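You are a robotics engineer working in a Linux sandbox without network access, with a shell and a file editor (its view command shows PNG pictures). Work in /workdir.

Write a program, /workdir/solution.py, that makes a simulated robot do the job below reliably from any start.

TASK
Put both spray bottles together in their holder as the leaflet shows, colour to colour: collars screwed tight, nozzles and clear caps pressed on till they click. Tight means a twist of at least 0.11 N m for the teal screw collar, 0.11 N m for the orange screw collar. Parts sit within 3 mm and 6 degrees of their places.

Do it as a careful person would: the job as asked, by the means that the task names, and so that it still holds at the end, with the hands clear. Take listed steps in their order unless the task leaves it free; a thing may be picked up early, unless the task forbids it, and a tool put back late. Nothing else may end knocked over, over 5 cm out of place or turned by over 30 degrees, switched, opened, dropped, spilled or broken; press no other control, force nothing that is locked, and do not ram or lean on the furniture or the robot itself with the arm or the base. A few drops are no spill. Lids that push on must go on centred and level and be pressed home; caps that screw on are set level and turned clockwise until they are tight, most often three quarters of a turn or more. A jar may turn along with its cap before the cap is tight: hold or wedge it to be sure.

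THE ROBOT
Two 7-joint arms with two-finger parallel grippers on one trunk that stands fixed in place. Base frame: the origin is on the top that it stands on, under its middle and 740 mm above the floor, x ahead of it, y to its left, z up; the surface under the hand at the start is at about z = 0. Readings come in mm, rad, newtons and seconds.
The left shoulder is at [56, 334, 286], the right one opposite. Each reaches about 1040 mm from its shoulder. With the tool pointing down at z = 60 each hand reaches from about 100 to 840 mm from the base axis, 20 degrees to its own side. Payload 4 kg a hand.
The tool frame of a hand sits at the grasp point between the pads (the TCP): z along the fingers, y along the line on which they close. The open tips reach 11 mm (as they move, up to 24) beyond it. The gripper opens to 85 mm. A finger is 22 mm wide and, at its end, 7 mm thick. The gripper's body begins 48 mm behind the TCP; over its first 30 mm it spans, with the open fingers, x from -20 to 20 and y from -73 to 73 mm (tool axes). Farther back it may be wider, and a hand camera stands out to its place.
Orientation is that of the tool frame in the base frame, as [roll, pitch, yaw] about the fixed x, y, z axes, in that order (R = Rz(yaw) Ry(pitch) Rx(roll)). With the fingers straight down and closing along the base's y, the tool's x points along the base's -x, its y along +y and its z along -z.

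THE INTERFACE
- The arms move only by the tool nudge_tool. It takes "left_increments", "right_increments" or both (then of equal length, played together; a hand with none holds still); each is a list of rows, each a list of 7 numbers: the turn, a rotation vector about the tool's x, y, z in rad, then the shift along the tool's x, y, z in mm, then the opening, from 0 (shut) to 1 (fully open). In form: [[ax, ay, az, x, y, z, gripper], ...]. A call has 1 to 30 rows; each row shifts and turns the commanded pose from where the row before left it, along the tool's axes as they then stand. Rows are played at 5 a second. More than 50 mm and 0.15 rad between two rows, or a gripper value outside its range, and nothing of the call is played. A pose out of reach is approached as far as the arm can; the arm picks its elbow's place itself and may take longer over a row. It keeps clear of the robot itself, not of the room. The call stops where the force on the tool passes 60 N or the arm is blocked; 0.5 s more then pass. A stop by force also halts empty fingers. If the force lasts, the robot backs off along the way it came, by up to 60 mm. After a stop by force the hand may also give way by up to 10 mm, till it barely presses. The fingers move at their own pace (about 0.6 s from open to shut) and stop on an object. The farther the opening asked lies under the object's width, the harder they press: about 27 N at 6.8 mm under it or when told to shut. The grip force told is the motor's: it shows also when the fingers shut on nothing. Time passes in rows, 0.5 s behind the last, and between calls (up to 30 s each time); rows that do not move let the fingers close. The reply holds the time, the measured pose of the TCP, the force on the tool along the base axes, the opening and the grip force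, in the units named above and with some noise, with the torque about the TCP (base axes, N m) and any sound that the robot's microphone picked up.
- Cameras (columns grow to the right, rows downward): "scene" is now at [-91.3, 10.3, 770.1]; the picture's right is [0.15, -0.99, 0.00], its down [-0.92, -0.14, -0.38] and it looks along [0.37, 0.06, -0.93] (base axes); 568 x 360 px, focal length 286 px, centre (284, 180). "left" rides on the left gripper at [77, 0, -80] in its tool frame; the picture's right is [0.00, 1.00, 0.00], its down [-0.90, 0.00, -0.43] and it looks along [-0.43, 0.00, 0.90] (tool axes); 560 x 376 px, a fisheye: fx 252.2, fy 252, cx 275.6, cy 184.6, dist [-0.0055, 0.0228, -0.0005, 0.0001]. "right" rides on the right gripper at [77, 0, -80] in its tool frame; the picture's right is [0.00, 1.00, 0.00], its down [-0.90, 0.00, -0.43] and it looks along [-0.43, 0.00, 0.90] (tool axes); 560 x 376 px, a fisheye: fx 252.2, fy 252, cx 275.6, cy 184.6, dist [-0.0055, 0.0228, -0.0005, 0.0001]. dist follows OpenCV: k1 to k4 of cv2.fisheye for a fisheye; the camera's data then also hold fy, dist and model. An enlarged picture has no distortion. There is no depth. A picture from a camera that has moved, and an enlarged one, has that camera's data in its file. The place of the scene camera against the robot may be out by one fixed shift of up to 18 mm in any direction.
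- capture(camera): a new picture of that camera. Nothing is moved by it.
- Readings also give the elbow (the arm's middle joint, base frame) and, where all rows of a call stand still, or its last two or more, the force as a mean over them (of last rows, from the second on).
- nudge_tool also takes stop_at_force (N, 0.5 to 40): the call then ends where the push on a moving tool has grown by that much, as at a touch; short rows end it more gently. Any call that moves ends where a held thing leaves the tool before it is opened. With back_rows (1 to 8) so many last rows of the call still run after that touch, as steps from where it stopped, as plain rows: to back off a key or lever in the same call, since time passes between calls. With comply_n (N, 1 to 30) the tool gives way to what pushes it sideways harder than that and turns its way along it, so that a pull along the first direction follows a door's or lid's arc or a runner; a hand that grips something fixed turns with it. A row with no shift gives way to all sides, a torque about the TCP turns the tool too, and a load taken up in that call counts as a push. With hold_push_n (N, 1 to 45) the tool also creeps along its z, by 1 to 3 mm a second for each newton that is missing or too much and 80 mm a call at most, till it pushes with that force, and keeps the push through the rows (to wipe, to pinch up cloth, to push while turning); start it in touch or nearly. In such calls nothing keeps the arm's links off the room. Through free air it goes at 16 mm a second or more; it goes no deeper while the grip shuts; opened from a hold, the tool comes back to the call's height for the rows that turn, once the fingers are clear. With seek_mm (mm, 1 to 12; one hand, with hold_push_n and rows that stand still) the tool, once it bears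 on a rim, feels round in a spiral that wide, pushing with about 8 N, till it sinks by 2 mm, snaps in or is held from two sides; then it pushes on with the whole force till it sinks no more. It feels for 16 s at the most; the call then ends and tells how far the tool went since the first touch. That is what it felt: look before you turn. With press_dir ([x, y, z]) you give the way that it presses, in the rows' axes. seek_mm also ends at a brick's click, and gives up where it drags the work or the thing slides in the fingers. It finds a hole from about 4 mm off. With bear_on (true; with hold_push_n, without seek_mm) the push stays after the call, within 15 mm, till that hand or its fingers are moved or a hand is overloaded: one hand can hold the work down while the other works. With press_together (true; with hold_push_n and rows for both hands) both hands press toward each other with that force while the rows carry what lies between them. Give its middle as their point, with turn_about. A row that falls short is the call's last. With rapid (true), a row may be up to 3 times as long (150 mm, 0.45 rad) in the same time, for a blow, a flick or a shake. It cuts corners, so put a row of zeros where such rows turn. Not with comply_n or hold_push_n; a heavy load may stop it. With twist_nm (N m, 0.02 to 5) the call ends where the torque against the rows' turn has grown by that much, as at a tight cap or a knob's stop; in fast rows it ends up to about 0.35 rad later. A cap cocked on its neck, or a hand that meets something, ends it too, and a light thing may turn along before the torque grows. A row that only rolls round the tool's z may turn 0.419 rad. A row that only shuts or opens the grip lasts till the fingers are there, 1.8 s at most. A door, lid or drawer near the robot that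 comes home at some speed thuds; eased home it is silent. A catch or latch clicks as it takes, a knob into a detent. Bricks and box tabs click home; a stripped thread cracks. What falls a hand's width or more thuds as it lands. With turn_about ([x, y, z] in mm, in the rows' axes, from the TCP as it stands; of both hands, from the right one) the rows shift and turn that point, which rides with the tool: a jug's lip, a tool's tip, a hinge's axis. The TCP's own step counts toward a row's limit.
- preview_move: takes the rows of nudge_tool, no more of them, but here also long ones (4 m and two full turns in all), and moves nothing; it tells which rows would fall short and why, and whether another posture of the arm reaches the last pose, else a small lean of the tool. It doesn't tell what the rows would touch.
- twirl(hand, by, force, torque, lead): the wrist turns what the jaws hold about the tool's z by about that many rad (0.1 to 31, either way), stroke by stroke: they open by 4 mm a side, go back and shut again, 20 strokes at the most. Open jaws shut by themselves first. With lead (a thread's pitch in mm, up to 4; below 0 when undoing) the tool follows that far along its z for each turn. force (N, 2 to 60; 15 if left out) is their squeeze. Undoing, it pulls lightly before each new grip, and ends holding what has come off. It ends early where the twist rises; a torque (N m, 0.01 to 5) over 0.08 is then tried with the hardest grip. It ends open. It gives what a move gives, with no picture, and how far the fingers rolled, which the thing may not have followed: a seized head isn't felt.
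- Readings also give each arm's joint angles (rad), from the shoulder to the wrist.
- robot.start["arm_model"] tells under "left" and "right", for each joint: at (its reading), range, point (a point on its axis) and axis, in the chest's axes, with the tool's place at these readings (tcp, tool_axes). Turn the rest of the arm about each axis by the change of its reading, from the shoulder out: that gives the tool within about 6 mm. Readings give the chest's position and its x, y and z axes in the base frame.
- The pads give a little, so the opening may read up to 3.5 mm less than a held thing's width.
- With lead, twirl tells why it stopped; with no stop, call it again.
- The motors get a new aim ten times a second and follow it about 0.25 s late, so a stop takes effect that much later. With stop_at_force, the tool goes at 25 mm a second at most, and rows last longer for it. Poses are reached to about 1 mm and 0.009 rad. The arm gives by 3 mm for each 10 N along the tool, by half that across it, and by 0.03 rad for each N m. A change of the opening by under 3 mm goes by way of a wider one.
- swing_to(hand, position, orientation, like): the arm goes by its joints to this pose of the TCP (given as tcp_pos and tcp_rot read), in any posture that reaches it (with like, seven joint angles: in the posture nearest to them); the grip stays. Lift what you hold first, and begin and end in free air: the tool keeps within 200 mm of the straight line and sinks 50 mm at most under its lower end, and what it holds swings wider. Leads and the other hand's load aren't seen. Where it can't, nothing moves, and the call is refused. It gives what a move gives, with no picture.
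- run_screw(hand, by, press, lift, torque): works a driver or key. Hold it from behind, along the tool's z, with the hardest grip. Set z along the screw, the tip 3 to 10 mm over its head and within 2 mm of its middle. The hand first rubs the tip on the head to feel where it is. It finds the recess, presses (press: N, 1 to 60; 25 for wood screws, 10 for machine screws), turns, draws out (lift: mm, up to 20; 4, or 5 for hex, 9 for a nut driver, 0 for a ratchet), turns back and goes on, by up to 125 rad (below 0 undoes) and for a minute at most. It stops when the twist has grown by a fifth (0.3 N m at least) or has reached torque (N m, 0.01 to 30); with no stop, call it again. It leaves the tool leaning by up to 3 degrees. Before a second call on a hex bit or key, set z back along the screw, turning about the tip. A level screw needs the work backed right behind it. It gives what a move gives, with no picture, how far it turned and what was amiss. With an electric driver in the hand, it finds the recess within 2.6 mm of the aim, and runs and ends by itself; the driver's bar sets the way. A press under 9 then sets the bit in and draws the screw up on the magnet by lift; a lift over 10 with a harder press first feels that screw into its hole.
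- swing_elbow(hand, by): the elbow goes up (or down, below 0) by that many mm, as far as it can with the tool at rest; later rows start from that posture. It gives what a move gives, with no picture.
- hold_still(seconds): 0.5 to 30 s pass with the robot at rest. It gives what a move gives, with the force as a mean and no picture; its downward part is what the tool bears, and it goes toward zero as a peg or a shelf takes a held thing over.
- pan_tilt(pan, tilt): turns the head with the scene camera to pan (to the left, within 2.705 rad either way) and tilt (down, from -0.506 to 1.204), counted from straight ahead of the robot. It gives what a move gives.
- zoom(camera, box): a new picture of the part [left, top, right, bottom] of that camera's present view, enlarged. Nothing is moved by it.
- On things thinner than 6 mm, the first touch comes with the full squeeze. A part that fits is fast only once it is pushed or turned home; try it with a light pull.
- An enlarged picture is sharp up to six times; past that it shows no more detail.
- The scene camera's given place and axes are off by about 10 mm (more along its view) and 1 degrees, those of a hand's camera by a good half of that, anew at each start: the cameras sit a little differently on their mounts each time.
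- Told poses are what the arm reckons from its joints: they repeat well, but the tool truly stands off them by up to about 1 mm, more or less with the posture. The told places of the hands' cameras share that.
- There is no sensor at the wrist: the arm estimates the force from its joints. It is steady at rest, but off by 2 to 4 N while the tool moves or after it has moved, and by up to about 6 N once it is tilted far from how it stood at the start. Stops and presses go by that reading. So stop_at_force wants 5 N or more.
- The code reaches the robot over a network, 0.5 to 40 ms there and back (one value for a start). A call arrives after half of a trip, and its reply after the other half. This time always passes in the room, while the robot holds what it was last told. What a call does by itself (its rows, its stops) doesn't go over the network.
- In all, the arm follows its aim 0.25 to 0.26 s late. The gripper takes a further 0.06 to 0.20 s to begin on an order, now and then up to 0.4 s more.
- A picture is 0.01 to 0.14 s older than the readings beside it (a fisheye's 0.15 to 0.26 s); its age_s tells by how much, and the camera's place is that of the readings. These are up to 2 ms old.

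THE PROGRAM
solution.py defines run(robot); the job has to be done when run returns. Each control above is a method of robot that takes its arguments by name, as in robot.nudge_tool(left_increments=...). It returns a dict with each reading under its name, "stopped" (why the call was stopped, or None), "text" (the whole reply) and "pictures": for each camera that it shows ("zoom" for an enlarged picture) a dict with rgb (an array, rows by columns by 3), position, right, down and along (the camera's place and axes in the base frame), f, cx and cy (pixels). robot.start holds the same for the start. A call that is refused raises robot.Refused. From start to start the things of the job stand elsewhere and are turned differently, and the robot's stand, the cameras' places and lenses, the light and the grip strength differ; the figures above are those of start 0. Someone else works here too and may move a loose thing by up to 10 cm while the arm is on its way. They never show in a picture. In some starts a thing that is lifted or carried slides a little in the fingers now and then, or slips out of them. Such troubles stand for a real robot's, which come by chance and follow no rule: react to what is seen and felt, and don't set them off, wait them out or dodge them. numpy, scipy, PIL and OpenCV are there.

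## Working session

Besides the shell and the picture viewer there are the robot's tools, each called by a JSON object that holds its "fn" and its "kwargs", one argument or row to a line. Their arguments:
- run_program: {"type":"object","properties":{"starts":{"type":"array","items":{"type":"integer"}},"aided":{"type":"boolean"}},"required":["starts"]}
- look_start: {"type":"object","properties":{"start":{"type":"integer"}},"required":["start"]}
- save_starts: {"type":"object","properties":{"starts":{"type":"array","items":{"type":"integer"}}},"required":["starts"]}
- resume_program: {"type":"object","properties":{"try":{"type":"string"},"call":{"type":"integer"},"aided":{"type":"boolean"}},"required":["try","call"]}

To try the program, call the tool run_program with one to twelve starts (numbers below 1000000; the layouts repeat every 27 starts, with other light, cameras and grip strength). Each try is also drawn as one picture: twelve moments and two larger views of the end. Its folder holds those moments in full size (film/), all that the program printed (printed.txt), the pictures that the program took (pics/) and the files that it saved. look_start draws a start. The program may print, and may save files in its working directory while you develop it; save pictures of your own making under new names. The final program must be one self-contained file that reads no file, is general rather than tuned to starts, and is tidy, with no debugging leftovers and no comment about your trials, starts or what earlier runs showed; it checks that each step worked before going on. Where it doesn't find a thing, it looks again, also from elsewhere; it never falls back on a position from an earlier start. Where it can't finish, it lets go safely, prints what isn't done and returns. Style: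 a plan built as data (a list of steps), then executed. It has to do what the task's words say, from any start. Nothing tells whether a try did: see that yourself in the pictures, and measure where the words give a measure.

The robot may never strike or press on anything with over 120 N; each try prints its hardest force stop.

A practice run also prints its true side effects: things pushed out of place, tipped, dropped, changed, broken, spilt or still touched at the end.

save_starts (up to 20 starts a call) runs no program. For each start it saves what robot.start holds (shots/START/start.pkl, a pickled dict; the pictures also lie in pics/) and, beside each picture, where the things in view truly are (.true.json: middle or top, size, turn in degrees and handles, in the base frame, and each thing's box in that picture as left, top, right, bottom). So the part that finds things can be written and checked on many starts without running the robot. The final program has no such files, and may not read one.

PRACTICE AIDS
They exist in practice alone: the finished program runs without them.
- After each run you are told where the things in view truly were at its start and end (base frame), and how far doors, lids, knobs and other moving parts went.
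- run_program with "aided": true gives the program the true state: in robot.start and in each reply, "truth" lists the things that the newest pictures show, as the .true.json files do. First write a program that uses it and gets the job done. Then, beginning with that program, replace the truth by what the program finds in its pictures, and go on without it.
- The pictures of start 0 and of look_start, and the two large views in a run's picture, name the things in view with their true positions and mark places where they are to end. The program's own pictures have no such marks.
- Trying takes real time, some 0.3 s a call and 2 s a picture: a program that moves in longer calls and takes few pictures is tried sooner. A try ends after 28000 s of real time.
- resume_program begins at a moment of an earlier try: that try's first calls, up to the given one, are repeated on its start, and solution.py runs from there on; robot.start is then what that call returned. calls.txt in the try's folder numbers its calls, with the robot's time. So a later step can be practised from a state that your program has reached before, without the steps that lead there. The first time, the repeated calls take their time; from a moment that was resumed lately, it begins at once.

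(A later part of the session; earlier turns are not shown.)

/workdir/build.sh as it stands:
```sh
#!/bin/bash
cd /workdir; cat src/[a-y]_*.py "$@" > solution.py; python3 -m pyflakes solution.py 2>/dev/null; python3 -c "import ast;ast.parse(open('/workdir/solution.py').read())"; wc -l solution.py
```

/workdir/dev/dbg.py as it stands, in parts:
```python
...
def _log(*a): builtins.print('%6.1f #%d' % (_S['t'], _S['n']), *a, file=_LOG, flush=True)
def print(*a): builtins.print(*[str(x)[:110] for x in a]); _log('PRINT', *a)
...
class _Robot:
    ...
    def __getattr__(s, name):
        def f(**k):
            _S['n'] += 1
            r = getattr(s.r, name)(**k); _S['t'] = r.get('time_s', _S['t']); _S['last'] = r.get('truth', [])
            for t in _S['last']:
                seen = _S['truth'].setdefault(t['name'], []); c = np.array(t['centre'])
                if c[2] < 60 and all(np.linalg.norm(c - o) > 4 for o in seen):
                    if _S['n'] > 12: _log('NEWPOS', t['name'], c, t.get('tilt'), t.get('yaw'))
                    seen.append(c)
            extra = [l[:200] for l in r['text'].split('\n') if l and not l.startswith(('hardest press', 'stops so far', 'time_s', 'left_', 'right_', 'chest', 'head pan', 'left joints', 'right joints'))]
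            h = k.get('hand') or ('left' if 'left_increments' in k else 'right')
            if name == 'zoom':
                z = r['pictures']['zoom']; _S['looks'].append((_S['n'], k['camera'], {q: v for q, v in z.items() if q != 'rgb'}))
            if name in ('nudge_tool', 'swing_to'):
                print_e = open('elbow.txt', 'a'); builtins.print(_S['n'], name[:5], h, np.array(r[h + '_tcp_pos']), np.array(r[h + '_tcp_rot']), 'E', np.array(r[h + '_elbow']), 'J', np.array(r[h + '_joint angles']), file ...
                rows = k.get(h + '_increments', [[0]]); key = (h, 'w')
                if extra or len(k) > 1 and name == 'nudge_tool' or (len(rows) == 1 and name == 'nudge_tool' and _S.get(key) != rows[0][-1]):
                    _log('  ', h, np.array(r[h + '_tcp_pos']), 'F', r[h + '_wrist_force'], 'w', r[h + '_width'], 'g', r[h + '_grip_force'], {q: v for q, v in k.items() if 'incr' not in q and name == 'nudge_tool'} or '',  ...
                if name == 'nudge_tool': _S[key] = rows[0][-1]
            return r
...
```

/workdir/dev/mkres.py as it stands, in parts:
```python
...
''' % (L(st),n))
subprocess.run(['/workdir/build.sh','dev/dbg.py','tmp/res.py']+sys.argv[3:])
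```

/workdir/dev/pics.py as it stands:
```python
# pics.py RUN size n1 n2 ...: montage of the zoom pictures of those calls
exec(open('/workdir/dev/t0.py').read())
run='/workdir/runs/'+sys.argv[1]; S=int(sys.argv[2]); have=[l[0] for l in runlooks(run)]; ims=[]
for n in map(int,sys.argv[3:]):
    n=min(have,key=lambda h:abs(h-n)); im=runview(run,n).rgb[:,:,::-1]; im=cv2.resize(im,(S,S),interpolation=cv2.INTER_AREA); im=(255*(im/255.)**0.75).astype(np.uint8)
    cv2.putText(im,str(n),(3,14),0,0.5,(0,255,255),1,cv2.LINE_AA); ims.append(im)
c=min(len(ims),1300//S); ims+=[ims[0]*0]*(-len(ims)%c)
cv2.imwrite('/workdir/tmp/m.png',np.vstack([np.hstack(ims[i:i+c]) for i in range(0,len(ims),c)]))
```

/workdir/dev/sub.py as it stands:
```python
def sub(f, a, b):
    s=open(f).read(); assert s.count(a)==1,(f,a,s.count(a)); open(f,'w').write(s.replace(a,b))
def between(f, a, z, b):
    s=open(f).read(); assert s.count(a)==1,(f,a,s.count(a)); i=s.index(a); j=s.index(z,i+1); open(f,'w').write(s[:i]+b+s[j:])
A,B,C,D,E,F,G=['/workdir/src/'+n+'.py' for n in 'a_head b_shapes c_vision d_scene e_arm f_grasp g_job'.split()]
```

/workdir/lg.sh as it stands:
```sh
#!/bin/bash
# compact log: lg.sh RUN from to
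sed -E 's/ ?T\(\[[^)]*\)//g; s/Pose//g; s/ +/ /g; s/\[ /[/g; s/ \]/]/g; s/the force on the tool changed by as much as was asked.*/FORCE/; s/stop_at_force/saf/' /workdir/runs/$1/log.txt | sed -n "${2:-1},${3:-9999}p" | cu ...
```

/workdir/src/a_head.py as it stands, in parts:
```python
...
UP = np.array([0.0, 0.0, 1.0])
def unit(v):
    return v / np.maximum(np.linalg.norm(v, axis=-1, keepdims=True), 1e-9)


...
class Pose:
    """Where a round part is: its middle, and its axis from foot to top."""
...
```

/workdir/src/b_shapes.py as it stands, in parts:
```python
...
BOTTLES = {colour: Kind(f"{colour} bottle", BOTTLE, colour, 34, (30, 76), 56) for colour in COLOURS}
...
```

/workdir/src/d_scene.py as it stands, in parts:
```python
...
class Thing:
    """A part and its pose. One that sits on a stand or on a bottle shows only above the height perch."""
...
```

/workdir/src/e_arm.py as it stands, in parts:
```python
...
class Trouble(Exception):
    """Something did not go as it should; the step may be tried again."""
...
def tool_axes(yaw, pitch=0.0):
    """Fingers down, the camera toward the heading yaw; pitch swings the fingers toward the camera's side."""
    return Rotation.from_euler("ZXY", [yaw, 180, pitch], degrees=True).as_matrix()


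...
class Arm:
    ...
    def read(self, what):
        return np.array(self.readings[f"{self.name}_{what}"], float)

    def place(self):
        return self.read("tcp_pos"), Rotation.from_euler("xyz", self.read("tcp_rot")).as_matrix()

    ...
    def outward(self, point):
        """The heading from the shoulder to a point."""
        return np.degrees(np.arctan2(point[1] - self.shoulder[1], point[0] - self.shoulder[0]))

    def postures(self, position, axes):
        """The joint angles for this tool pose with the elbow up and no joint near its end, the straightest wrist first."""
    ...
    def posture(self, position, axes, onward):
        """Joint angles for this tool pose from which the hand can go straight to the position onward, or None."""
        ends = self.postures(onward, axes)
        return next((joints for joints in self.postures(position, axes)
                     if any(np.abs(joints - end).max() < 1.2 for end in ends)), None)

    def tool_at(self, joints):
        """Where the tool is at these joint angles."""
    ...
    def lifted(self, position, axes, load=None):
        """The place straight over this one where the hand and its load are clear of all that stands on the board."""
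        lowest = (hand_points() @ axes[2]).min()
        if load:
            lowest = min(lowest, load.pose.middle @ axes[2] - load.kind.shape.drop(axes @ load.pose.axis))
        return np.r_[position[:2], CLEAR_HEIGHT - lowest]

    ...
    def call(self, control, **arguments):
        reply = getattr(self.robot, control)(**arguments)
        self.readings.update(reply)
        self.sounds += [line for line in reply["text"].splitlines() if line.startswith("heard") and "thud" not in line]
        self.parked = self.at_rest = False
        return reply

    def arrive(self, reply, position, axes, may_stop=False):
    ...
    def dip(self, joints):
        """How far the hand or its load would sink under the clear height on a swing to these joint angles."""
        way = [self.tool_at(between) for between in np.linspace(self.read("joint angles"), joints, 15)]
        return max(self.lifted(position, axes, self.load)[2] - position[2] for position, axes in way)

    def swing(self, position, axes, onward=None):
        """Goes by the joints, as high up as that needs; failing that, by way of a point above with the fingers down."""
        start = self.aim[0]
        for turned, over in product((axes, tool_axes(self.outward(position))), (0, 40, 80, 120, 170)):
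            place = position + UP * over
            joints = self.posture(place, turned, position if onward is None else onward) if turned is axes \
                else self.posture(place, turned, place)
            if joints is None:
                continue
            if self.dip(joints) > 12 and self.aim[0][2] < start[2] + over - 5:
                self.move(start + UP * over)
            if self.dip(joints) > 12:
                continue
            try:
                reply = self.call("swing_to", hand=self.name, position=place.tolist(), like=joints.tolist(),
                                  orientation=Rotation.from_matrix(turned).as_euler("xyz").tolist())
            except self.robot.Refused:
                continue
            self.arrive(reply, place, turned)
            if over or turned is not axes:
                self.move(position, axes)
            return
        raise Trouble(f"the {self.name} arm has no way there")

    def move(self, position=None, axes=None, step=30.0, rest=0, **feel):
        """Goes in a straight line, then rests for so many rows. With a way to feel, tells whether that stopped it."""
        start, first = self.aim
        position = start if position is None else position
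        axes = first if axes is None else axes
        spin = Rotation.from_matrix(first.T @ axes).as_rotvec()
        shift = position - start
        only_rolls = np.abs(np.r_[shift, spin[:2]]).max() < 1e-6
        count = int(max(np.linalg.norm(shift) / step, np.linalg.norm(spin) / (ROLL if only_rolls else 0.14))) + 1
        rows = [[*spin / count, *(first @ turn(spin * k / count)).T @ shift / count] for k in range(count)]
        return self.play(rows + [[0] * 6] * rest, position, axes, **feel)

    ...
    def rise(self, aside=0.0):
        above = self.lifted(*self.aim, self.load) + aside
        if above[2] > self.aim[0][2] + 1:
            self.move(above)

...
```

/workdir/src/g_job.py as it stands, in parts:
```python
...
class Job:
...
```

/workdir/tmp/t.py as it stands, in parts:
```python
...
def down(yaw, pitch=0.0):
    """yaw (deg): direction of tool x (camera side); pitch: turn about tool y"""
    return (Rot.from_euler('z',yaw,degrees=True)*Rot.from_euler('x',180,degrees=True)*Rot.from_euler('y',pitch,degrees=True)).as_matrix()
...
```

```bash
cd /workdir; grep -n "STEP\|PRINT" runs/035_start33/log.txt | head -8 | cut -c1-150; ./lg.sh 035_start33 22 60 200; tail -32 runs/035_start33/elbow.txt | head -5 | cut -c1-200
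```

```text
1:   0.0 #0 === STEP find the holder and the parts real 0
12:  72.3 #50 === STEP stand the teal bottle in the teal ring real 222
24: 144.4 #86 === STEP stand the orange bottle in the orange ring real 327
35: 180.2 #104 PRINT stand the orange bottle in the orange ring: the orange bottle has left the fingers
47: 259.2 #153 PRINT stand the orange bottle in the orange ring: the right arm has no way there
51: 261.4 #162 PRINT stand the orange bottle in the orange ring: the right arm has no way there
55: 263.5 #172 PRINT stand the orange bottle in the orange ring: the right arm has no way there
59: 265.5 #182 PRINT stand the orange bottle in the orange ring: the right arm has no way there
 136.5 #78 right [239.5 90.2 92.8] F [1.1, 0.5, 0.2] w 45.1 g 0.1 
 144.4 #86 look_at_stack right teal Top64.0 ([240.23 89.65 63.92] t0.3 h83 s0.73)
 144.4 #86 === STEP stand the orange bottle in the orange ring real 327
 151.9 #88 NEWPOS orange sock [529. 512. 4.] None None
 151.9 #88 NEWPOS orange sock [529. 600. 4.] None None
 163.7 #94 inspect orange bottle ([382.65 352.31 57.87] t0.3 h-130 s0.62) m0.36 -> orange bottle ([384.09 350.99 58.] t0.0 h33 s0.77) m1.00
 163.7 #94 choose_grasp Grasp(left [384.09 350.99 88.] x[1. -0. -0.] z[-0. -0. -1.] o51 c7)
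 169.3 #98 lastlook ([384.22 351.16 58.] t0.0 h25 s0.70) shift [0.14 0.17 -0.]
 173.7 #101 left [384.4 351.1 88.] F [-0.3, -0.3, 1.1] w 51.2 g 0.1 {'saf': 8} 
 174.8 #102 left [384.4 351.1 88.1] F [-0.7, -0.3, 1.0] w 33.2 g 27.9 
 180.2 #104 NEWPOS orange spray bottle [405. -34. 26.] 90 -17.0
 180.2 #104 NEWPOS teal screw collar [426. -67. 20.] 0 -92.0
 180.2 #104 left [244.5 2.2 259.1] F [-0.5, -0.7, -0.8] w 24.4 g 0.0 ['heard: thud', 'stopped (left hand): the held thing left the tool; the commanded pose is now the measured one']
 180.2 #104 PRINT stand the orange bottle in the orange ring: the orange bottle has left the fingers
 190.0 #110 look_at_stack left orange Top64.0 ([247.09 0.87 63.93] t0.7 h-111 s0.09)
 197.9 #116 look_at_stack left orange Top64.0 ([234.19 -1.79 64.3] t0.3 h-46 s0.09)
 205.3 #125 survey [pump ([314.55 296.21 68.] t0.0 h0 s0.00) m1.00 pump ([317. -203.79 68.] t0.0 h0 s0.00) m1.00 nozzle ([271.05 -91.81 16.48] t90.0 h-147 s0.47) m0.22 nozzle ([159.85 -342.17 7.33] t8
 236.3 #132 inspect orange bottle ([404.76 -32.44 25.8] t94.0 h-105 s0.65) m0.36 -> orange bottle ([404.76 -34.57 26.] t90.0 h-107 s0.58) m1.00
 236.3 #132 choose_grasp Grasp(right [407.33 -26.35 35.46] x[0.23 0.75 0.62] z[0.18 0.59 -0.79] o51 c78)
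 249.4 #136 lastlook ([404.97 -33.67 26.] t90.0 h-107 s0.60) shift [0.2 0.9 -0.]
 253.4 #139 right [407.3 -25.2 35.3] F [2.2, 0.1, 0.6] w 51.2 g 0.0 {'saf': 8} 
 254.5 #140 right [407.2 -25. 35.4] F [1.7, 1.7, 1.3] w 33.6 g 28.0 
 257.2 #143 look_at_load ([-12.83 0. 1.95] t127.8 h-180 s0.60) -> ([-12.86 0.16 0.67] t127.9 h-180 s0.42) world ([404.91 -34.66 198.46] t90.1 h-107 s0.42)
 257.2 #143 choose_grasp Grasp(right [370.33 136.48 88.] x[0.5 0.87 0.] z[0. -0. -1.] o51 c11)
 257.2 #143 choose_resting_place [[372.16 128.23 48.36] [-0.16 0.77 -0.62] orange bottle ([370.33 136.48 58.] t0.0 h0 s0.00) m2.00]
 259.2 #153 PRINT stand the orange bottle in the orange ring: the right arm has no way there
 260.2 #155 look_at_load ([-12.86 0.16 0.67] t127.9 h-180 s0.42) -> ([-12.91 0.16 1.13] t127.9 h-179 s0.41) world ([404.89 -34.82 278.27] t90.1 h-108 s0.41)
 260.2 #155 choose_grasp Grasp(right [211.61 -124.3 88.] x[0.5 0.87 0.] z[0. -0. -1.] o51 c5)
 260.2 #155 choose_resting_place [[220.32 -122.82 48.64] [-0.78 -0.12 -0.62] orange bottle ([211.61 -124.3 58.] t0.0 h0 s0.00) m2.00]
 261.4 #162 PRINT stand the orange bottle in the orange ring: the right arm has no way there
 262.4 #164 look_at_load ([-12.91 0.16 1.13] t127.9 h-179 s0.41) -> ([-12.83 0.06 2.98] t127.9 h-180 s0.43) world ([405.23 -33.55 316.97] t90.1 h-107 s0.43)
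 262.4 #164 choose_grasp Grasp(left [350.04 196.38 88.] x[0.87 -0.5 0.] z[-0. -0. -1.] o51 c12)
 262.4 #164 choose_resting_place [[352.95 186.55 49.76] [-0.22 0.76 -0.62] orange bottle ([350.04 196.38 58.] t0.0 h0 s0.00) m2.00]
 263.5 #172 PRINT stand the orange bottle in the orange ring: the right arm has no way there
 264.4 #174 look_at_load ([-12.83 0.06 2.98] t127.9 h-180 s0.43) -> ([-12.79 0.09 2.56] t127.9 h180 s0.42) world ([404.99 -33.17 356.92] t90.0 h-107 s0.42)
 264.4 #174 choose_grasp Grasp(right [330.43 116.28 88.] x[0.5 0.87 0.] z[0. -0. -1.] o51 c10)
 264.4 #174 choose_resting_place [[332.87 106.7 49.53] [-0.19 0.77 -0.62] orange bottle ([330.43 116.28 58.] t0.0 h0 s0.00) m2.00]
 265.5 #182 PRINT stand the orange bottle in the orange ring: the right arm has no way there
 266.5 #184 look_at_load ([-12.79 0.09 2.56] t127.9 h180 s0.42) -> ([-12.81 0.36 2.54] t127.9 h-180 s0.42) world ([405.04 -34.17 397.33] t90.0 h-107 s0.42)
126 swing right [404.6 -32.  204.2] [-3.14  0.    0.1 ] E [ 202.9 -219.1  666. ] J [ 0.69  0.45 -0.03  1.63  0.01  1.07 -0.62]
127 nudge right [404.6 -32.1 204.2] [-3.14  0.    0.1 ] E [ 202.9 -219.1  666. ] J [ 0.69  0.45 -0.03  1.63  0.01  1.07 -0.62]
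130 swing right [404.5 -32.7 203.5] [3.14 0.   1.32] E [ 204.1 -221.2  666. ] J [ 0.68  0.45 -0.05  1.63  0.03  1.06  0.58]
131 nudge right [404.5 -32.6 203.6] [3.14 0.   1.32] E [ 204.1 -221.2  666. ] J [ 0.68  0.45 -0.05  1.63  0.03  1.06  0.58]
133 swing right [407.7 -26.2 205.8] [-3.14 -0.67  1.26] E [ 168.  -291.7  690.8] J [ 0.38  0.27 -0.01  2.17  1.97 -0.54 -1.27]
```

```bash
cd /workdir && sed -n 143,156p runs/035_start33/calls.txt | cut -c1-420; awk '$1>=133 && $1<=165' runs/035_start33/elbow.txt | cut -c1-160; grep -n "PRINT" runs/035_start64/log.txt | cut -c1-130 | sed -n 9,10p
```

```text
143 257.2 s zoom
144 258.3 s nudge_tool
145 259.2 s nudge_tool
146 260.2 s nudge_tool
147 260.2 s zoom
148 261.4 s nudge_tool
149 262.4 s nudge_tool
150 262.4 s zoom
151 263.5 s nudge_tool
152 264.4 s nudge_tool
153 264.4 s zoom
154 265.5 s nudge_tool
155 266.5 s nudge_tool
156 266.5 s zoom
133 swing right [407.7 -26.2 205.8] [-3.14 -0.67  1.26] E [ 168.  -291.7  690.8] J [ 0.38  0.27 -0.01  2.17  1.97 -0.54 -1.27]
134 nudge right [407.4 -26.5  79.6] [-3.14 -0.67  1.27] E [ 287.1 -241.   629.1] J [ 0.4   0.62  0.01  2.29  1.18 -0.56 -0.36]
135 nudge right [407.8 -26.7  80.1] [-3.14 -0.67  1.27] E [ 286.1 -240.8  629.1] J [ 0.4   0.62  0.01  2.29  1.18 -0.55 -0.36]
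137 nudge right [407.6 -25.3  80.1] [-3.14 -0.67  1.27] E [ 286.  -240.2  629.1] J [ 0.4   0.62  0.01  2.29  1.18 -0.55 -0.36]
138 nudge right [407.7 -25.4  80. ] [-3.14 -0.67  1.27] E [ 286.  -240.2  629.1] J [ 0.4   0.62  0.01  2.29  1.18 -0.55 -0.36]
139 nudge right [407.3 -25.2  35.3] [-3.14 -0.67  1.27] E [ 324.  -211.9  590.9] J [ 0.44  0.76  0.07  2.3   1.   -0.65 -0.16]
140 nudge right [407.2 -25.   35.4] [ 3.14 -0.66  1.27] E [ 322.  -210.9  593. ] J [ 0.45  0.75  0.07  2.3   1.   -0.64 -0.17]
141 nudge right [407.4 -25.5 207.2] [ 3.14 -0.66  1.27] E [ 162. -284.  691.] J [ 0.47  0.27  0.09  2.17  1.97 -0.56 -1.27]
142 nudge right [407.6 -25.3 206.9] [ 3.14 -0.66  1.27] E [ 163.  -284.1  691.1] J [ 0.47  0.27  0.09  2.17  1.96 -0.56 -1.27]
144 nudge right [407.2 -25.4 246.7] [ 3.14 -0.66  1.27] E [ 132.1 -296.   699.1] J [ 0.51  0.19  0.13  2.1   2.15 -0.63 -1.5 ]
145 nudge right [407.2 -25.8 287.1] [ 3.14 -0.66  1.27] E [ 107.1 -308.   702.9] J [ 0.54  0.12  0.16  2.03  2.3  -0.72 -1.68]
154 nudge right [407.5 -25.7 287.1] [ 3.14 -0.66  1.27] E [ 107.1 -308.   702.9] J [ 0.54  0.12  0.16  2.03  2.3  -0.72 -1.68]
156 nudge right [407.7 -25.2 327.6] [ 3.14 -0.66  1.27] E [  88.9 -318.9  704.9] J [ 0.55  0.07  0.17  1.94  2.42 -0.81 -1.83]
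163 nudge right [407.6 -25.6 327.2] [ 3.14 -0.66  1.27] E [  88.9 -318.9  704.9] J [ 0.55  0.07  0.17  1.94  2.41 -0.81 -1.83]
165 nudge right [407.2 -24.9 367.2] [ 3.14 -0.66  1.27] E [  76.  -327.1  706. ] J [ 0.56  0.03  0.17  1.84  2.5  -0.91 -1.95]
258:1375.9 #808 PRINT press a cap onto the teal bottle: the left arm has no way there
262:1376.8 #820 PRINT press a cap onto the teal bottle: the left arm has no way there
```

```bash
cd /workdir && cat > tmp/x.py <<'EOF'
def run(robot):
    job = Job(robot); arm = job.arms[1]; arm.opening = 25.0
    print(arm.read("joint angles"), job.arms[0].place()[0], job.arms[0].read("joint angles"))
    z = np.array([-0.16, 0.77, -0.62]); yaw = np.degrees(np.arctan2(z[1], z[0]))
    pos = np.array([372.16, 128.23, 260.0])
    def tr(name, place, axes, like=True):
        js = arm.postures(place, axes)
        if not js: print(name, 'no posture'); return False
        try:
            r = robot.swing_to(hand='right', position=place.tolist(), orientation=Rotation.from_matrix(axes).as_euler('xyz').tolist(), **({'like': js[0].tolist()} if like else {}))
            print(name, 'OK', np.round(js[0], 2), np.round(r['right_joint angles'], 2)); arm.readings.update(r); return True
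        except robot.Refused as e:
            print(name, np.round(js[0], 2), str(e)[:300]); return False
    for pitch, y in ((-52, yaw + 180), (52, yaw)):
        print(np.round(tool_axes(y, pitch)[:, 2], 2), [np.round(j, 2) for j in arm.postures(pos, tool_axes(y, pitch))])
    here = arm.place()[0]
    tr('target', pos, tool_axes(yaw + 180, -52)) or tr('plain', pos, tool_axes(arm.outward(pos))) or tr('here', here + UP * 40, tool_axes(arm.outward(here))) or tr('here nolike', here + UP * 40, tool_axes(arm.outward(here)), False)
EOF
./build.sh tmp/x.py; ./lg.sh 035_start64 240 259 200; grep -n "" runs/035_start64/elbow.txt | awk -F: '{print $2}' | awk '$1>=795 && $1<=810' | cut -c1-160
```

```text
1583 solution.py
1315.5 #768 lastlook ([133.98 281.98 12.41] t90.0 h178 s0.69) shift [-1.03 -0.23 0.01]
1319.1 #771 left [154. 281.2 29.5] F [-0.3, -0.8, 3.2] w 42.0 g 0.0 {'saf': 8} 
1320.7 #772 left [154. 281.2 29.4] F [-0.9, -0.1, 3.4] w 24.4 g 41.2 
1323.5 #775 look_at_load ([-5.23 0. 25.74] t51.8 h180 s0.69) -> ([-5.21 -0.05 25.8] t51.9 h-180 s0.62) world ([145.76 274.49 192.15] t89.9 h178 s0.62)
1323.5 #775 choose_grasp Grasp(left [368.41 126.05 36.18] x[0.13 -0.78 0.62] z[0.1 -0.61 -0.79] o42 c77)
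1323.5 #775 choose_resting_place [[374.92 85.57 38.55] [-0.1 0.61 -0.79] cap ([371.77 105.31 21.4] t90.0 h99 s0.00) m2.00]
1330.9 #777 NEWPOS clear dust cap [371. 106. 33.] 90 -169.0
1334.3 #779 NEWPOS clear dust cap [371. 106. 21.] 90 -170.0
1334.3 #779 left [375. 85.7 38.5] F [-2.5, 1.9, 4.8] w 24.4 g 40.7 {'saf': 6} ["stopped in row 7 (left hand): FORCE
1335.7 #780 left [374.9 85.7 38.4] F [-2.0, 1.7, 3.1] w 36.3 g 0.0 
1349.7 #789 inspect cap ([371.77 105.31 21.4] t90.0 h99 s0.00) m2.00 -> cap ([370.78 106. 21.4] t90.0 h99 s0.61) m1.00
1349.7 #789 choose_grasp Grasp(left [367.54 126.75 36.18] x[0.12 -0.78 0.62] z[0.09 -0.61 -0.79] o42 c77)
1363.9 #793 lastlook ([370.22 105.73 21.4] t90.0 h99 s0.59) shift [-0.56 -0.27 -0.]
1367.7 #796 left [367.1 125.9 35.9] F [1.1, -1.8, 2.5] w 41.6 g 0.1 {'saf': 8} 
1369.3 #797 left [367.1 126. 35.7] F [1.4, -1.8, 2.5] w 24.4 g 41.1 
1371.9 #800 look_at_load ([7.43 0. 23.87] t127.8 h180 s0.59) -> ([7.37 -0.11 28.17] t127.8 h-180 s0.31) world ([370.9 103.1 188.56] t90.0 h99 s0.31)
1371.9 #800 choose_grasp Grasp(left [371.77 105.31 44.] x[0.87 -0.5 0.] z[-0. -0. -1.] o42 c8)
1371.9 #800 choose_resting_place [[369.05 122.76 47.2] [0.13 -0.78 -0.62] cap ([371.77 105.31 24.] t0.0 h0 s0.00) m2.00]
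1375.9 #808 PRINT press a cap onto the teal bottle: the left arm has no way there
1376.8 #810 look_at_load ([7.37 -0.11 28.17] t127.8 h-180 s0.31) -> ([7.37 -0.11 28.17] t127.8 h-180 s0.31) world ([370.2 103.2 272.46] t90.0 h99 s0.31)
795 nudge left [367.  126.3  71.4] [ 3.14 -0.66 -1.42] E [304.9 333.  627.8] J [ 0.01  0.62 -0.06  2.41  1.5  -0.61 -0.18]
796 nudge left [367.1 125.9  35.9] [ 3.14 -0.66 -1.42] E [346.  328.1 594. ] J [ 0.03  0.75 -0.04  2.42  1.33 -0.64  0.04]
797 nudge left [367.1 126.   35.7] [ 3.14 -0.66 -1.42] E [346.  328.1 594. ] J [ 0.03  0.75 -0.04  2.42  1.33 -0.64  0.04]
798 nudge left [367.3 126.  206.7] [ 3.14 -0.66 -1.41] E [144.1 330.1 698. ] J [ 0.07  0.2   0.01  2.27  2.15 -0.8  -1.01]
799 nudge left [367.2 125.9 206.3] [ 3.14 -0.66 -1.41] E [145.1 330.1 698.2] J [ 0.07  0.2   0.01  2.27  2.14 -0.8  -1.01]
801 nudge left [366.9 125.8 209.8] [ 3.14 -0.66 -1.42] E [141.  329.8 698.9] J [ 0.07  0.19  0.01  2.27  2.15 -0.81 -1.03]
802 nudge left [366.5 126.2 250. ] [ 3.14 -0.66 -1.42] E [104.1 332.1 704.2] J [ 0.08  0.1   0.02  2.2   2.27 -0.9  -1.2 ]
803 nudge left [366.9 126.3 290.8] [ 3.14 -0.66 -1.42] E [ 75.1 334.2 705.9] J [ 0.08  0.03  0.03  2.11  2.35 -1.   -1.34]
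809 nudge left [366.5 126.  290.2] [ 3.14 -0.66 -1.41] E [ 75.1 334.2 705.9] J [ 0.08  0.04  0.03  2.11  2.35 -1.   -1.33]
```

{"fn": "resume_program", "kwargs": {
  "try": "035_start33",
  "call": 143,
  "aided": true
}}

```text
start 33: the program ran to its end; ended at 257 s after 4 calls; force stops 0; side effects: ms bottle orange is still touched; picture: runs/036_start33/film.png
truly, at the start (base frame, mm): teal spray bottle middle [342.0, -270.0, 58.0], turned -177.0 degrees; pump with dip tube middle [315.0, -205.0, 68.0], turned -90.0 degrees; orange spray bottle middle [383.0, 350.0, 58.0], turned 161.0 degrees; pump with dip tube middle [315.0, 295.0, 68.0], turned -90.0 degrees; teal screw collar middle [413.0, -63.0, 20.0], turned -88.0 degrees; black spray nozzle middle [336.0, 44.0, 16.0], turned -178.0 degrees; clear dust cap middle [188.0, -284.0, 24.0], turned 161.0 degrees; orange screw collar middle [368.0, -124.0, 20.0], turned 146.0 degrees; black spray nozzle middle [413.0, 223.0, 16.0], turned -9.0 degrees; clear dust cap middle [190.0, 200.0, 24.0], turned -126.0 degrees; spray bottle leaflet middle [585.0, 54.0, 133.0], turned -89.0 degrees; spray project board middle [315.0, 45.0, 51.0], turned -90.0 degrees; bottle holder middle [240.0, 45.0, 23.0], turned -90.0 degrees
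truly, at the end (base frame, mm): teal spray bottle middle [240.0, 90.0, 64.0], turned -75.0 degrees; pump with dip tube middle [315.0, -205.0, 68.0], turned -90.0 degrees; orange spray bottle middle [405.0, -34.0, 198.0], turned -18.0 degrees; pump with dip tube middle [315.0, 295.0, 68.0], turned -90.0 degrees; teal screw collar middle [427.0, -67.0, 20.0], turned -93.0 degrees; black spray nozzle middle [339.0, 46.0, 16.0], turned -173.0 degrees; clear dust cap middle [188.0, -284.0, 24.0], turned 161.0 degrees; orange screw collar middle [368.0, -124.0, 20.0], turned 146.0 degrees; black spray nozzle middle [413.0, 223.0, 16.0], turned -9.0 degrees; clear dust cap middle [190.0, 200.0, 24.0], turned -126.0 degrees; spray bottle leaflet middle [585.0, 54.0, 133.0], turned -89.0 degrees; spray project board middle [315.0, 45.0, 51.0], turned -90.0 degrees; bottle holder middle [240.0, 45.0, 23.0], turned -90.0 degrees; teal tea towel middle [256.0, 557.0, 9.0], its own corners [[154.0, 679.0, 1.0], [166.0, 435.0, 1.0], [346.0, 432.0, 2.0], [356.0, 677.0, 1.0]], 53% lying open
[ 0.471  0.269  0.089  2.171  1.963 -0.562 -1.269] [259.7 560.2 400. ] [-0.532 -0.033  0.316  1.593  0.01   1.58  -0.026]
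[-0.16  0.77 -0.62] [array([ 0.55,  0.47,  0.  ,  1.84, -1.21,  0.92, -1.08]), array([ 0.55,  0.47,  0.  ,  1.84,  1.93, -0.92,  2.07])]
[-0.16  0.77 -0.62] [array([ 0.55,  0.47,  0.  ,  1.84, -1.21,  0.92,  2.07]), array([ 0.55,  0.47,  0.  ,  1.84,  1.93, -0.92, -1.08])]
target [ 0.55  0.47  0.    1.84 -1.21  0.92 -1.08] it found no way there; nothing moved
plain [0.97 0.62 0.   1.14 0.   1.38 0.  ] it found no way there; nothing moved
here [ 0.72  0.41  0.    1.53  0.    1.2  -0.  ] it found no way there; nothing moved
here nolike [ 0.72  0.41  0.    1.53  0.    1.2  -0.  ] it found no way there; nothing moved
```

```bash
cd /workdir && python3 - <<'EOF'
exec(open('dev/sub.py').read())
between(E,'    def swing(self, position, axes, onward=None):','    def move(self','''    def swing_through(self, position, axes, joints, legs):
        """Goes by the joints in so many legs; tells whether the arm found the way."""
        for left in range(legs, 0, -1):
            like = joints + (self.read("joint angles") - joints) * (left - 1) / left
            place, turned = self.tool_at(like) if left > 1 else (position, axes)
            try:
                reply = self.call("swing_to", hand=self.name, position=place.tolist(), like=like.tolist(),
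                                  orientation=Rotation.from_matrix(turned).as_euler("xyz").tolist())
            except self.robot.Refused:
                return False
            self.arrive(reply, place, turned)
        return True

    def swing(self, position, axes, onward=None):
        """Goes by the joints, as high up as that needs; failing that, by way of a point above with the fingers down."""
        for turned, over in product((axes, tool_axes(self.outward(position))), (0, 40, 80, 120, 170)):
            place = position + UP * over
            joints = self.posture(place, turned, place if onward is None or turned is not axes else onward)
            if joints is None:
                continue
            if self.dip(joints) > 12:
                self.rise(UP * over)
            if self.dip(joints) <= 12 and any(self.swing_through(place, turned, joints, legs) for legs in (1, 4)):
                if over or turned is not axes:
                    self.move(position, axes)
                return
        raise Trouble(f"the {self.name} arm has no way there")

''')
s=open('dev/dbg.py').read()
s=s.replace("            r = getattr(s.r, name)(**k); _S['t']","            try: r = getattr(s.r, name)(**k)\n            except s.Refused as e: _S['n'] -= 1; _log('REFUSED', name, k.get('hand'), np.array(k.get('position', [0])), np.array(k.get('like', [0])), str(e)[:80]); raise\n            _S['t']")
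open('dev/dbg.py','w').write(s)
EOF
cat > tmp/x.py <<'EOF'
def _run(robot):
    job = Job(robot); arm = job.arms[1]; arm.opening = 25.0
    arm.load, arm.load_width = Thing(BOTTLES['orange'], Pose(np.array([-12.86, 0.16, 0.67]), unit(np.array([-0.79, 0, -0.614])))), 34
    z = np.array([-0.16, 0.77, -0.62]); yaw = np.degrees(np.arctan2(z[1], z[0]))
    pos = np.array([372.16, 128.23, 48.36]); axes = tool_axes(yaw + 180, -52)
    arm.swing(arm.lifted(pos, axes, arm.load), axes, pos)
    print(arm.place()[0], arm.read('joint angles'))
EOF
./build.sh dev/dbg.py tmp/x.py; ./lg.sh 035_start64 178 232 190 | grep -v "look_at_stack\|survey"
```

```text
1664 solution.py
 955.4 #571 inspect nozzle ([267.96 480.58 6.46] t178.4 h-42 s0.66) m0.43 -> None
 963.6 #575 inspect nozzle ([217.94 -277.45 7.07] t89.6 h120 s0.44) m0.20 -> None
 971.9 #577 NEWPOS blue t-shirt [216. 1010. 2.] None None
 982.4 #583 inspect nozzle ([463.53 781.11 7.34] t89.4 h-42 s0.40) m0.25 -> nozzle ([319.67 737.22 6.73] t79.3 h-91 s0.50) m1.00
 982.4 #583 choose_grasp Grasp(left [319.74 742.34 27.05] x[0.01 0.98 0.17] z[0. 0.17 -0.98] o22 c253)
 989.9 #587 lastlook ([319.66 737.59 6.73] t79.3 h-91 s0.33) shift [-0.01 0.37 -0.]
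 993.2 #590 left [319.7 743.4 26.3] F [-0.6, 0.6, 1.5] w 22.5 g 0.0 {'saf': 8} 
 994.1 #591 left [319.6 743.1 26.9] F [-0.5, 0.0, 1.3] w 4.8 g 0.1 
 995.2 #592 left [319.6 743.1 26.8] F [0.1, -0.1, 1.1] w 22.1 g 0.1 
 995.2 #592 PRINT press a nozzle onto the orange bottle: the fingers missed the nozzle
1033.7 #612 inspect nozzle ([319.67 737.22 6.73] t79.3 h-91 s0.50) m1.00 -> nozzle ([282.12 736.16 5.37] t84.8 h-91 s0.49) m1.00
1033.7 #612 choose_grasp Grasp(left [282.42 749.78 27.05] x[0.02 0.98 -0.17] z[-0. -0.17 -0.98] o22 c263)
1040.0 #616 lastlook ([283.17 735.94 5.37] t84.8 h-91 s0.28) shift [1.05 -0.22 -0.]
1040.0 #616 PRINT press a nozzle onto the orange bottle: the nozzle is no longer where it was
1078.1 #636 inspect nozzle ([282.12 736.16 5.37] t84.8 h-91 s0.49) m1.00 -> nozzle ([286.9 736.07 7.73] t85.3 h-90 s0.48) m1.00
1078.1 #636 choose_grasp Grasp(left [286.91 749.7 27.05] x[0. 0.98 -0.17] z[-0. -0.17 -0.98] o22 c305)
1084.4 #640 lastlook ([286.95 736.79 7.73] t85.3 h-90 s0.30) shift [0.05 0.72 -0.]
1087.8 #643 left [286.8 750.1 26.2] F [0.8, 0.0, 3.0] w 21.2 g 0.0 {'saf': 8} 
1088.7 #644 left [286.5 750.2 27.4] F [-0.2, 0.6, 4.0] w 4.8 g 0.0 
1089.8 #645 left [286.5 750.2 27.3] F [-0.5, 0.2, 3.7] w 21.6 g 0.0 
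1089.8 #645 PRINT press a nozzle onto the orange bottle: the fingers missed the nozzle
1128.7 #665 inspect nozzle ([286.9 736.07 7.73] t85.3 h-90 s0.48) m1.00 -> nozzle ([288.19 736.22 8.38] t85.6 h-90 s0.49) m1.00
1128.7 #665 choose_grasp Grasp(left [288.2 739.02 27.81] x[0. 0.94 0.34] z[0. 0.34 -0.94] o22 c301)
1135.8 #669 lastlook ([288.41 736.55 8.38] t85.6 h-90 s0.31) shift [0.22 0.33 -0.]
1139.2 #672 left [288.2 739. 27.4] F [-0.5, 1.2, 0.4] w 21.6 g 0.0 {'saf': 8} 
1140.1 #673 left [288.2 739. 27.3] F [-0.4, 0.9, 0.6] w 5.2 g 0.0 
1141.0 #674 left [288.2 739. 27.3] F [-0.1, 0.8, 0.4] w 22.1 g 0.0 
1141.0 #674 PRINT press a nozzle onto the orange bottle: the fingers missed the nozzle
1178.9 #694 inspect nozzle ([288.19 736.22 8.38] t85.6 h-90 s0.49) m1.00 -> nozzle ([286.95 735.85 7.18] t85.5 h-90 s0.49) m1.00
1178.9 #694 choose_grasp Grasp(left [286.96 742.47 27.05] x[-0. -0.98 -0.17] z[0. 0.17 -0.98] o22 c331)
1193.1 #698 lastlook ([286.96 735.48 7.18] t85.5 h-90 s0.11) shift [0. -0.38 -0.]
1193.1 #698 PRINT press a nozzle onto the orange bottle: the nozzle is no longer where it was
1234.6 #718 inspect nozzle ([286.95 735.85 7.18] t85.5 h-90 s0.49) m1.00 -> nozzle ([286.95 735.88 7.51] t86.0 h-90 s0.49) m1.00
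1234.6 #718 choose_grasp Grasp(left [286.87 749.51 27.05] x[-0.01 0.98 -0.17] z[0. -0.17 -0.98] o22 c345)
1240.2 #722 lastlook ([286.95 736.43 7.5] t86.0 h-90 s0.30) shift [-0. 0.55 -0.]
1243.6 #725 left [286.7 749.4 27.] F [0.9, -1.4, 0.8] w 21.6 g 0.0 {'saf': 8} 
1244.5 #726 left [286.7 749.4 27.2] F [1.1, -1.1, 1.4] w 5.2 g 0.1 
1245.6 #727 left [286.7 749.4 27.1] F [1.0, -1.1, 1.8] w 22.1 g 0.0 
1245.6 #727 PRINT press a nozzle onto the orange bottle: the fingers missed the nozzle
1283.6 #747 inspect nozzle ([286.95 735.88 7.51] t86.0 h-90 s0.49) m1.00 -> nozzle ([281.16 735.97 6.03] t84.4 h-91 s0.48) m1.00
1283.6 #747 choose_grasp Grasp(left [281.27 742.59 27.05] x[0.02 0.98 0.17] z[0. 0.17 -0.98] o22 c346)
1289.6 #751 lastlook ([281.41 736.87 6.03] t84.4 h-91 s0.35) shift [0.24 0.9 -0.]
```

{"fn": "resume_program", "kwargs": {
  "try": "035_start33",
  "call": 143,
  "aided": true
}}

```text
start 33: the program ran to its end; ended at 274 s after 15 calls; force stops 0; side effects: ms bottle orange is still touched; picture: runs/037_start33/film.png
truly, at the start (base frame, mm): teal spray bottle middle [342.0, -270.0, 58.0], turned -177.0 degrees; pump with dip tube middle [315.0, -205.0, 68.0], turned -90.0 degrees; orange spray bottle middle [383.0, 350.0, 58.0], turned 161.0 degrees; pump with dip tube middle [315.0, 295.0, 68.0], turned -90.0 degrees; teal screw collar middle [413.0, -63.0, 20.0], turned -88.0 degrees; black spray nozzle middle [336.0, 44.0, 16.0], turned -178.0 degrees; clear dust cap middle [188.0, -284.0, 24.0], turned 161.0 degrees; orange screw collar middle [368.0, -124.0, 20.0], turned 146.0 degrees; black spray nozzle middle [413.0, 223.0, 16.0], turned -9.0 degrees; clear dust cap middle [190.0, 200.0, 24.0], turned -126.0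 degrees; spray bottle leaflet middle [585.0, 54.0, 133.0], turned -89.0 degrees; spray project board middle [315.0, 45.0, 51.0], turned -90.0 degrees; bottle holder middle [240.0, 45.0, 23.0], turned -90.0 degrees
truly, at the end (base frame, mm): teal spray bottle middle [240.0, 90.0, 64.0], turned -75.0 degrees; pump with dip tube middle [315.0, -205.0, 68.0], turned -90.0 degrees; orange spray bottle middle [371.0, 137.0, 228.0], turned -119.0 degrees; pump with dip tube middle [315.0, 295.0, 68.0], turned -90.0 degrees; teal screw collar middle [427.0, -67.0, 20.0], turned -93.0 degrees; black spray nozzle middle [339.0, 46.0, 16.0], turned -173.0 degrees; clear dust cap middle [188.0, -284.0, 24.0], turned 161.0 degrees; orange screw collar middle [368.0, -124.0, 20.0], turned 146.0 degrees; black spray nozzle middle [413.0, 223.0, 16.0], turned -9.0 degrees; clear dust cap middle [190.0, 200.0, 24.0], turned -126.0 degrees; spray project board middle [315.0, 45.0, 51.0], turned -90.0 degrees; bottle holder middle [240.0, 45.0, 23.0], turned -90.0 degrees; spray bottle leaflet middle [585.0, 54.0, 133.0], turned -89.0 degrees; teal tea towel middle [256.0, 557.0, 9.0], its own corners [[154.0, 679.0, 1.0], [166.0, 435.0, 1.0], [346.0, 432.0, 2.0], [356.0, 677.0, 1.0]], 53% lying open
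[372.4 128.1 219.3] [ 0.55  0.54  0.    1.88 -1.29  0.88 -0.94]
```

```bash
cd /workdir && cat runs/037_start33/elbow.txt | cut -c1-160; grep REFUSED runs/037_start33/log.txt
```

```text
1 nudge right [407.2 -25.7 246.6] [ 3.14 -0.66  1.27] E [ 131.9 -296.   698.9] J [ 0.51  0.19  0.13  2.11  2.15 -0.63 -1.5 ]
2 nudge right [407.7 -25.9 286.2] [ 3.14 -0.66  1.27] E [ 108.1 -308.1  703. ] J [ 0.54  0.12  0.16  2.03  2.3  -0.72 -1.68]
3 swing right [564.3  -0.4 366.2] [-2.7  -0.98  0.24] E [ 134.1 -293.8  698. ] J [ 0.52  0.2   0.1   1.97  1.44 -0.3  -1.55]
4 swing right [630.9   5.3 366.1] [-3.13 -1.01  0.43] E [ 167.  -259.   687.1] J [ 0.62  0.31  0.06  1.78  1.16  0.1  -1.24]
5 swing right [624.3  20.3 322.5] [ 2.9  -0.79  0.56] E [ 190.  -215.9  670. ] J [ 0.75  0.42  0.05  1.6   0.77  0.49 -0.83]
6 swing right [532.5  65.5 256.3] [ 2.89 -0.4   0.68] E [ 204.  -171.1  648.1] J [ 0.86  0.54  0.02  1.41  0.39  0.88 -0.42]
7 swing right [371.6 128.6 218.9] [-3.14 -0.    0.97] E [ 208.8 -125.   622. ] J [ 0.96  0.65 -0.01  1.23  0.01  1.27 -0.01]
8 nudge right [372.4 128.1 219.3] [ 3.14  0.91 -1.37] E [ 248.1 -223.1  647.1] J [ 0.55  0.54  0.    1.88 -1.29  0.88 -0.94]
 259.1 #2 REFUSED swing_to right [372.16 128.23 299.32] [ 0.55  0.41  0.    1.78 -1.13  0.96 -1.21] it found no way there; nothing moved
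 262.3 #3 REFUSED swing_to right [609.58 -74.02 314.57] [ 0.53  0.27  0.07  1.91  0.58  0.12 -1.44] it found no way there; nothing moved
 262.3 #3 REFUSED swing_to right [372.16 128.23 339.32] [ 0.55  0.36  0.    1.71 -1.06  1.02 -1.34] it found no way there; nothing moved
 262.3 #3 REFUSED swing_to right [619.04 -60.24 353.49] [ 0.53  0.24  0.08  1.91  0.81  0.03 -1.5 ] it found no way there; nothing moved
 262.3 #3 REFUSED swing_to right [372.16 128.23 389.32] [ 0.55  0.31  0.    1.61 -0.99  1.1  -1.49] it found no way there; nothing moved
 262.3 #3 REFUSED swing_to right [625.75 -61.95 371.36] [ 0.53  0.22  0.08  1.88  0.83  0.05 -1.53] it found no way there; nothing moved
 262.3 #3 REFUSED swing_to right [372.16 128.23 219.32] [ 0.97  0.65  0.    1.22  0.    1.27 -0.  ] it found no way there; nothing moved
```

```bash
cd /workdir && ./lg.sh 035_start64 166 178 230 | grep -v "look_at_stack"; python3 dev/pics.py 035_start64 420 571 580 583 587 554 557
```

```text
 789.2 #500 inspect nozzle ([267.93 480.6 6.44] t178.8 h-41 s0.66) m0.44 -> None
 803.6 #507 inspect nozzle ([597.97 608.05 7.48] t96.4 h-50 s0.42) m0.23 -> None
 817.2 #514 inspect nozzle ([362.26 345.33 10.] t0.0 h0 s0.00) m1.00 -> None
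 832.3 #522 inspect nozzle ([361.23 -154.67 10.] t0.0 h0 s0.00) m1.00 -> None
 847.7 #530 inspect nozzle ([361.91 175.33 10.] t0.0 h0 s0.00) m1.00 -> None
 853.6 #533 inspect nozzle ([361.58 15.33 10.] t0.0 h0 s0.00) m1.00 -> None
 871.8 #540 inspect nozzle ([362.63 525.33 10.] t0.0 h0 s0.00) m1.00 -> nozzle ([269.35 480.31 6.5] t180.0 h58 s0.64) m1.00
 871.8 #540 choose_grasp None
 871.8 #540 PRINT press a nozzle onto the orange bottle: there is no room to grip the nozzle
 908.0 #555 inspect nozzle ([269.35 480.31 6.5] t180.0 h58 s0.64) m1.00 -> None
 920.5 #564 survey [nozzle ([463.53 781.11 7.34] t89.4 h-42 s0.40) m0.25 nozzle ([217.94 -277.45 7.07] t89.6 h120 s0.44) m0.20 cap ([132.77 280.58 12.57] t90.6 h178 s0.61) m0.56 cap ([378.48 -107.79 24.02] t1.6 h148 s0.50) m0.26 n
```

View /workdir/tmp/m.png

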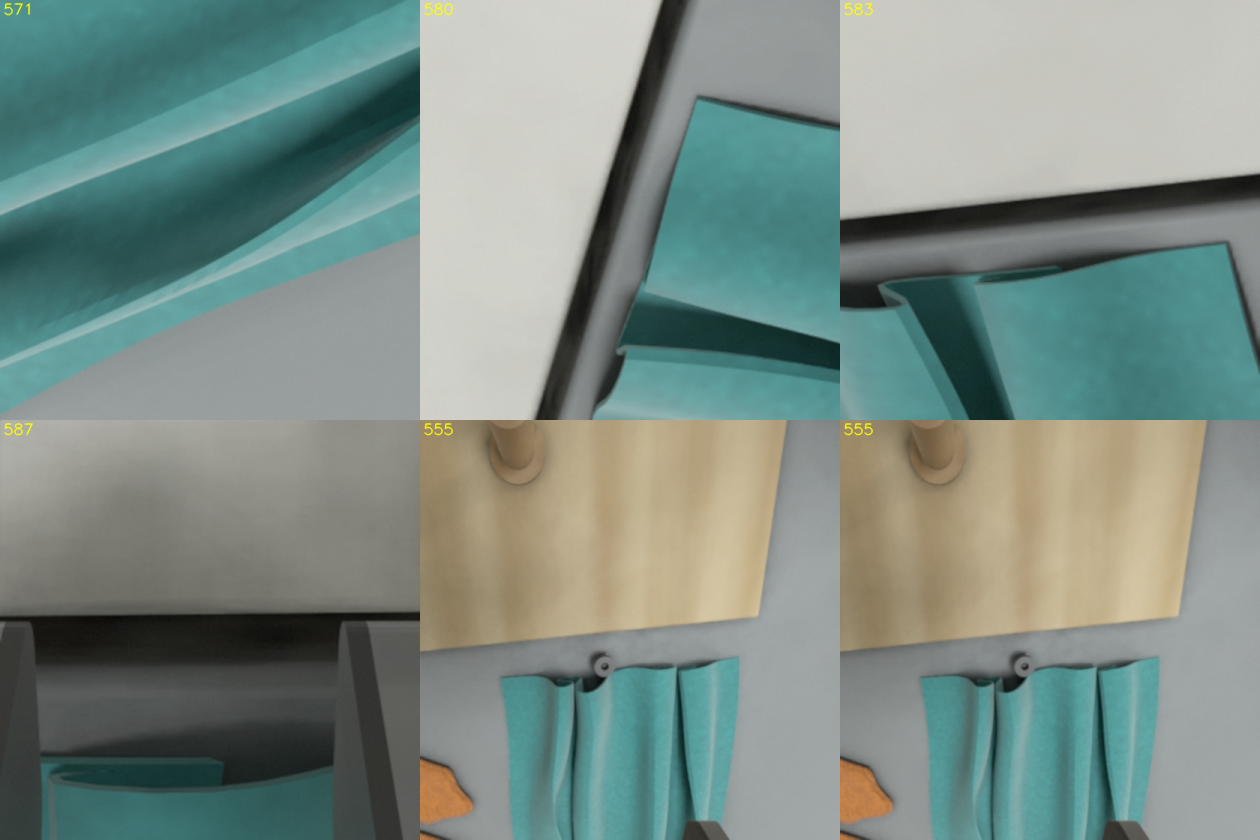

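```bash
cd /workdir && python3 - <<'EOF'
import re,glob,numpy as np,collections
S=collections.defaultdict(list); LL=collections.defaultdict(list); NO=[]
num=r'\[\s*([-\d.]+)\s+([-\d.]+)\s+([-\d.]+)\s*\]'
for f in sorted(glob.glob('runs/03[25]_*/log.txt')):
    last=None
    for l in open(f):
        m=re.search(r'#(\d+) inspect (.*?) Pose\('+num+r' t([\d.]+) h\S+ s([\d.]+)\) m([\d.]+) -> (None|(.*?) Pose\('+num+r' t([\d.]+) h\S+ s([\d.]+))',l)
        if m:
            k=m[2].split()[-1]; T=[np.array(t,float) for t in re.findall(r'T\('+num,l)]
            lead=np.array(m.group(3,4,5),float)
            if m[9]=='None':
                real=any(np.linalg.norm(t[:2]-lead[:2])<10 for t in T); NO.append((f[5:16],m[1],k,real,float(m[7]),float(m[8])))
            else:
                p=np.array(m.group(11,12,13),float); real=k=='pump' or any(np.linalg.norm(t[:2]-p[:2])<4 for t in T)
                S[k,real].append(float(m[15])); last=(k,real,float(m[15]))
        m=re.search(r'lastlook Pose\(.*? s([\d.]+)\)',l)
        if m and last: LL[last[:2]].append(round(float(m[1])/last[2],2)); last=None
for k in sorted(S): print(k,len(S[k]),sorted(S[k])[:12], 'max',max(S[k]),'| lastlook',sorted(LL[k])[:10])
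print('missed real',[n for n in NO if n[3]])
g=[n for n in NO if not n[3] and n[4]>0]; print(len(g),'ghost leads',sorted((n[5],n[4],n[2]) for n in g)[-12:])
EOF
```

```text
('bottle', False) 55 [0.58, 0.58, 0.59, 0.6, 0.6, 0.63, 0.63, 0.67, 0.68, 0.69, 0.7, 0.71] max 0.81 | lastlook [0.85, 0.89, 0.9, 0.9, 0.91, 0.91, 0.92, 0.92, 0.92, 0.92]
('cap', False) 53 [0.47, 0.51, 0.51, 0.52, 0.52, 0.52, 0.52, 0.52, 0.52, 0.52, 0.52, 0.52] max 0.66 | lastlook [0.92, 0.97, 1.0, 1.0, 1.0, 1.02, 1.05, 1.07, 1.08, 1.09]
('collar', False) 48 [0.6, 0.64, 0.65, 0.67, 0.68, 0.68, 0.68, 0.69, 0.69, 0.69, 0.69, 0.69] max 0.8 | lastlook [0.08, 0.14, 0.21, 0.9, 0.91, 0.91, 0.91, 0.92, 0.92, 0.92]
('nozzle', False) 62 [0.48, 0.48, 0.49, 0.49, 0.49, 0.49, 0.5, 0.62, 0.64, 0.67, 0.72, 0.72] max 0.87 | lastlook [0.04, 0.06, 0.06, 0.08, 0.14, 0.18, 0.22, 0.25, 0.25, 0.25]
('pump', True) 44 [0.63, 0.63, 0.64, 0.64, 0.65, 0.66, 0.67, 0.67, 0.67, 0.67, 0.68, 0.68] max 0.77 | lastlook [0.87, 0.88, 0.9, 0.9, 0.91, 0.91, 0.92, 0.92, 0.93, 0.93]
missed real []
23 ghost leads [(0.43, 0.66, 'nozzle'), (0.43, 0.66, 'nozzle'), (0.43, 0.67, 'nozzle'), (0.43, 0.67, 'nozzle'), (0.43, 0.67, 'nozzle'), (0.44, 0.66, 'nozzle'), (0.46, 0.66, 'collar'), (1.0, 0.64, 'nozzle'), (1.0, 0.67, 'nozzle'), (1.0, 0.72, 'nozzle'), (1.0, 0.73, 'nozzle'), (1.0, 0.73, 'nozzle')]
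```

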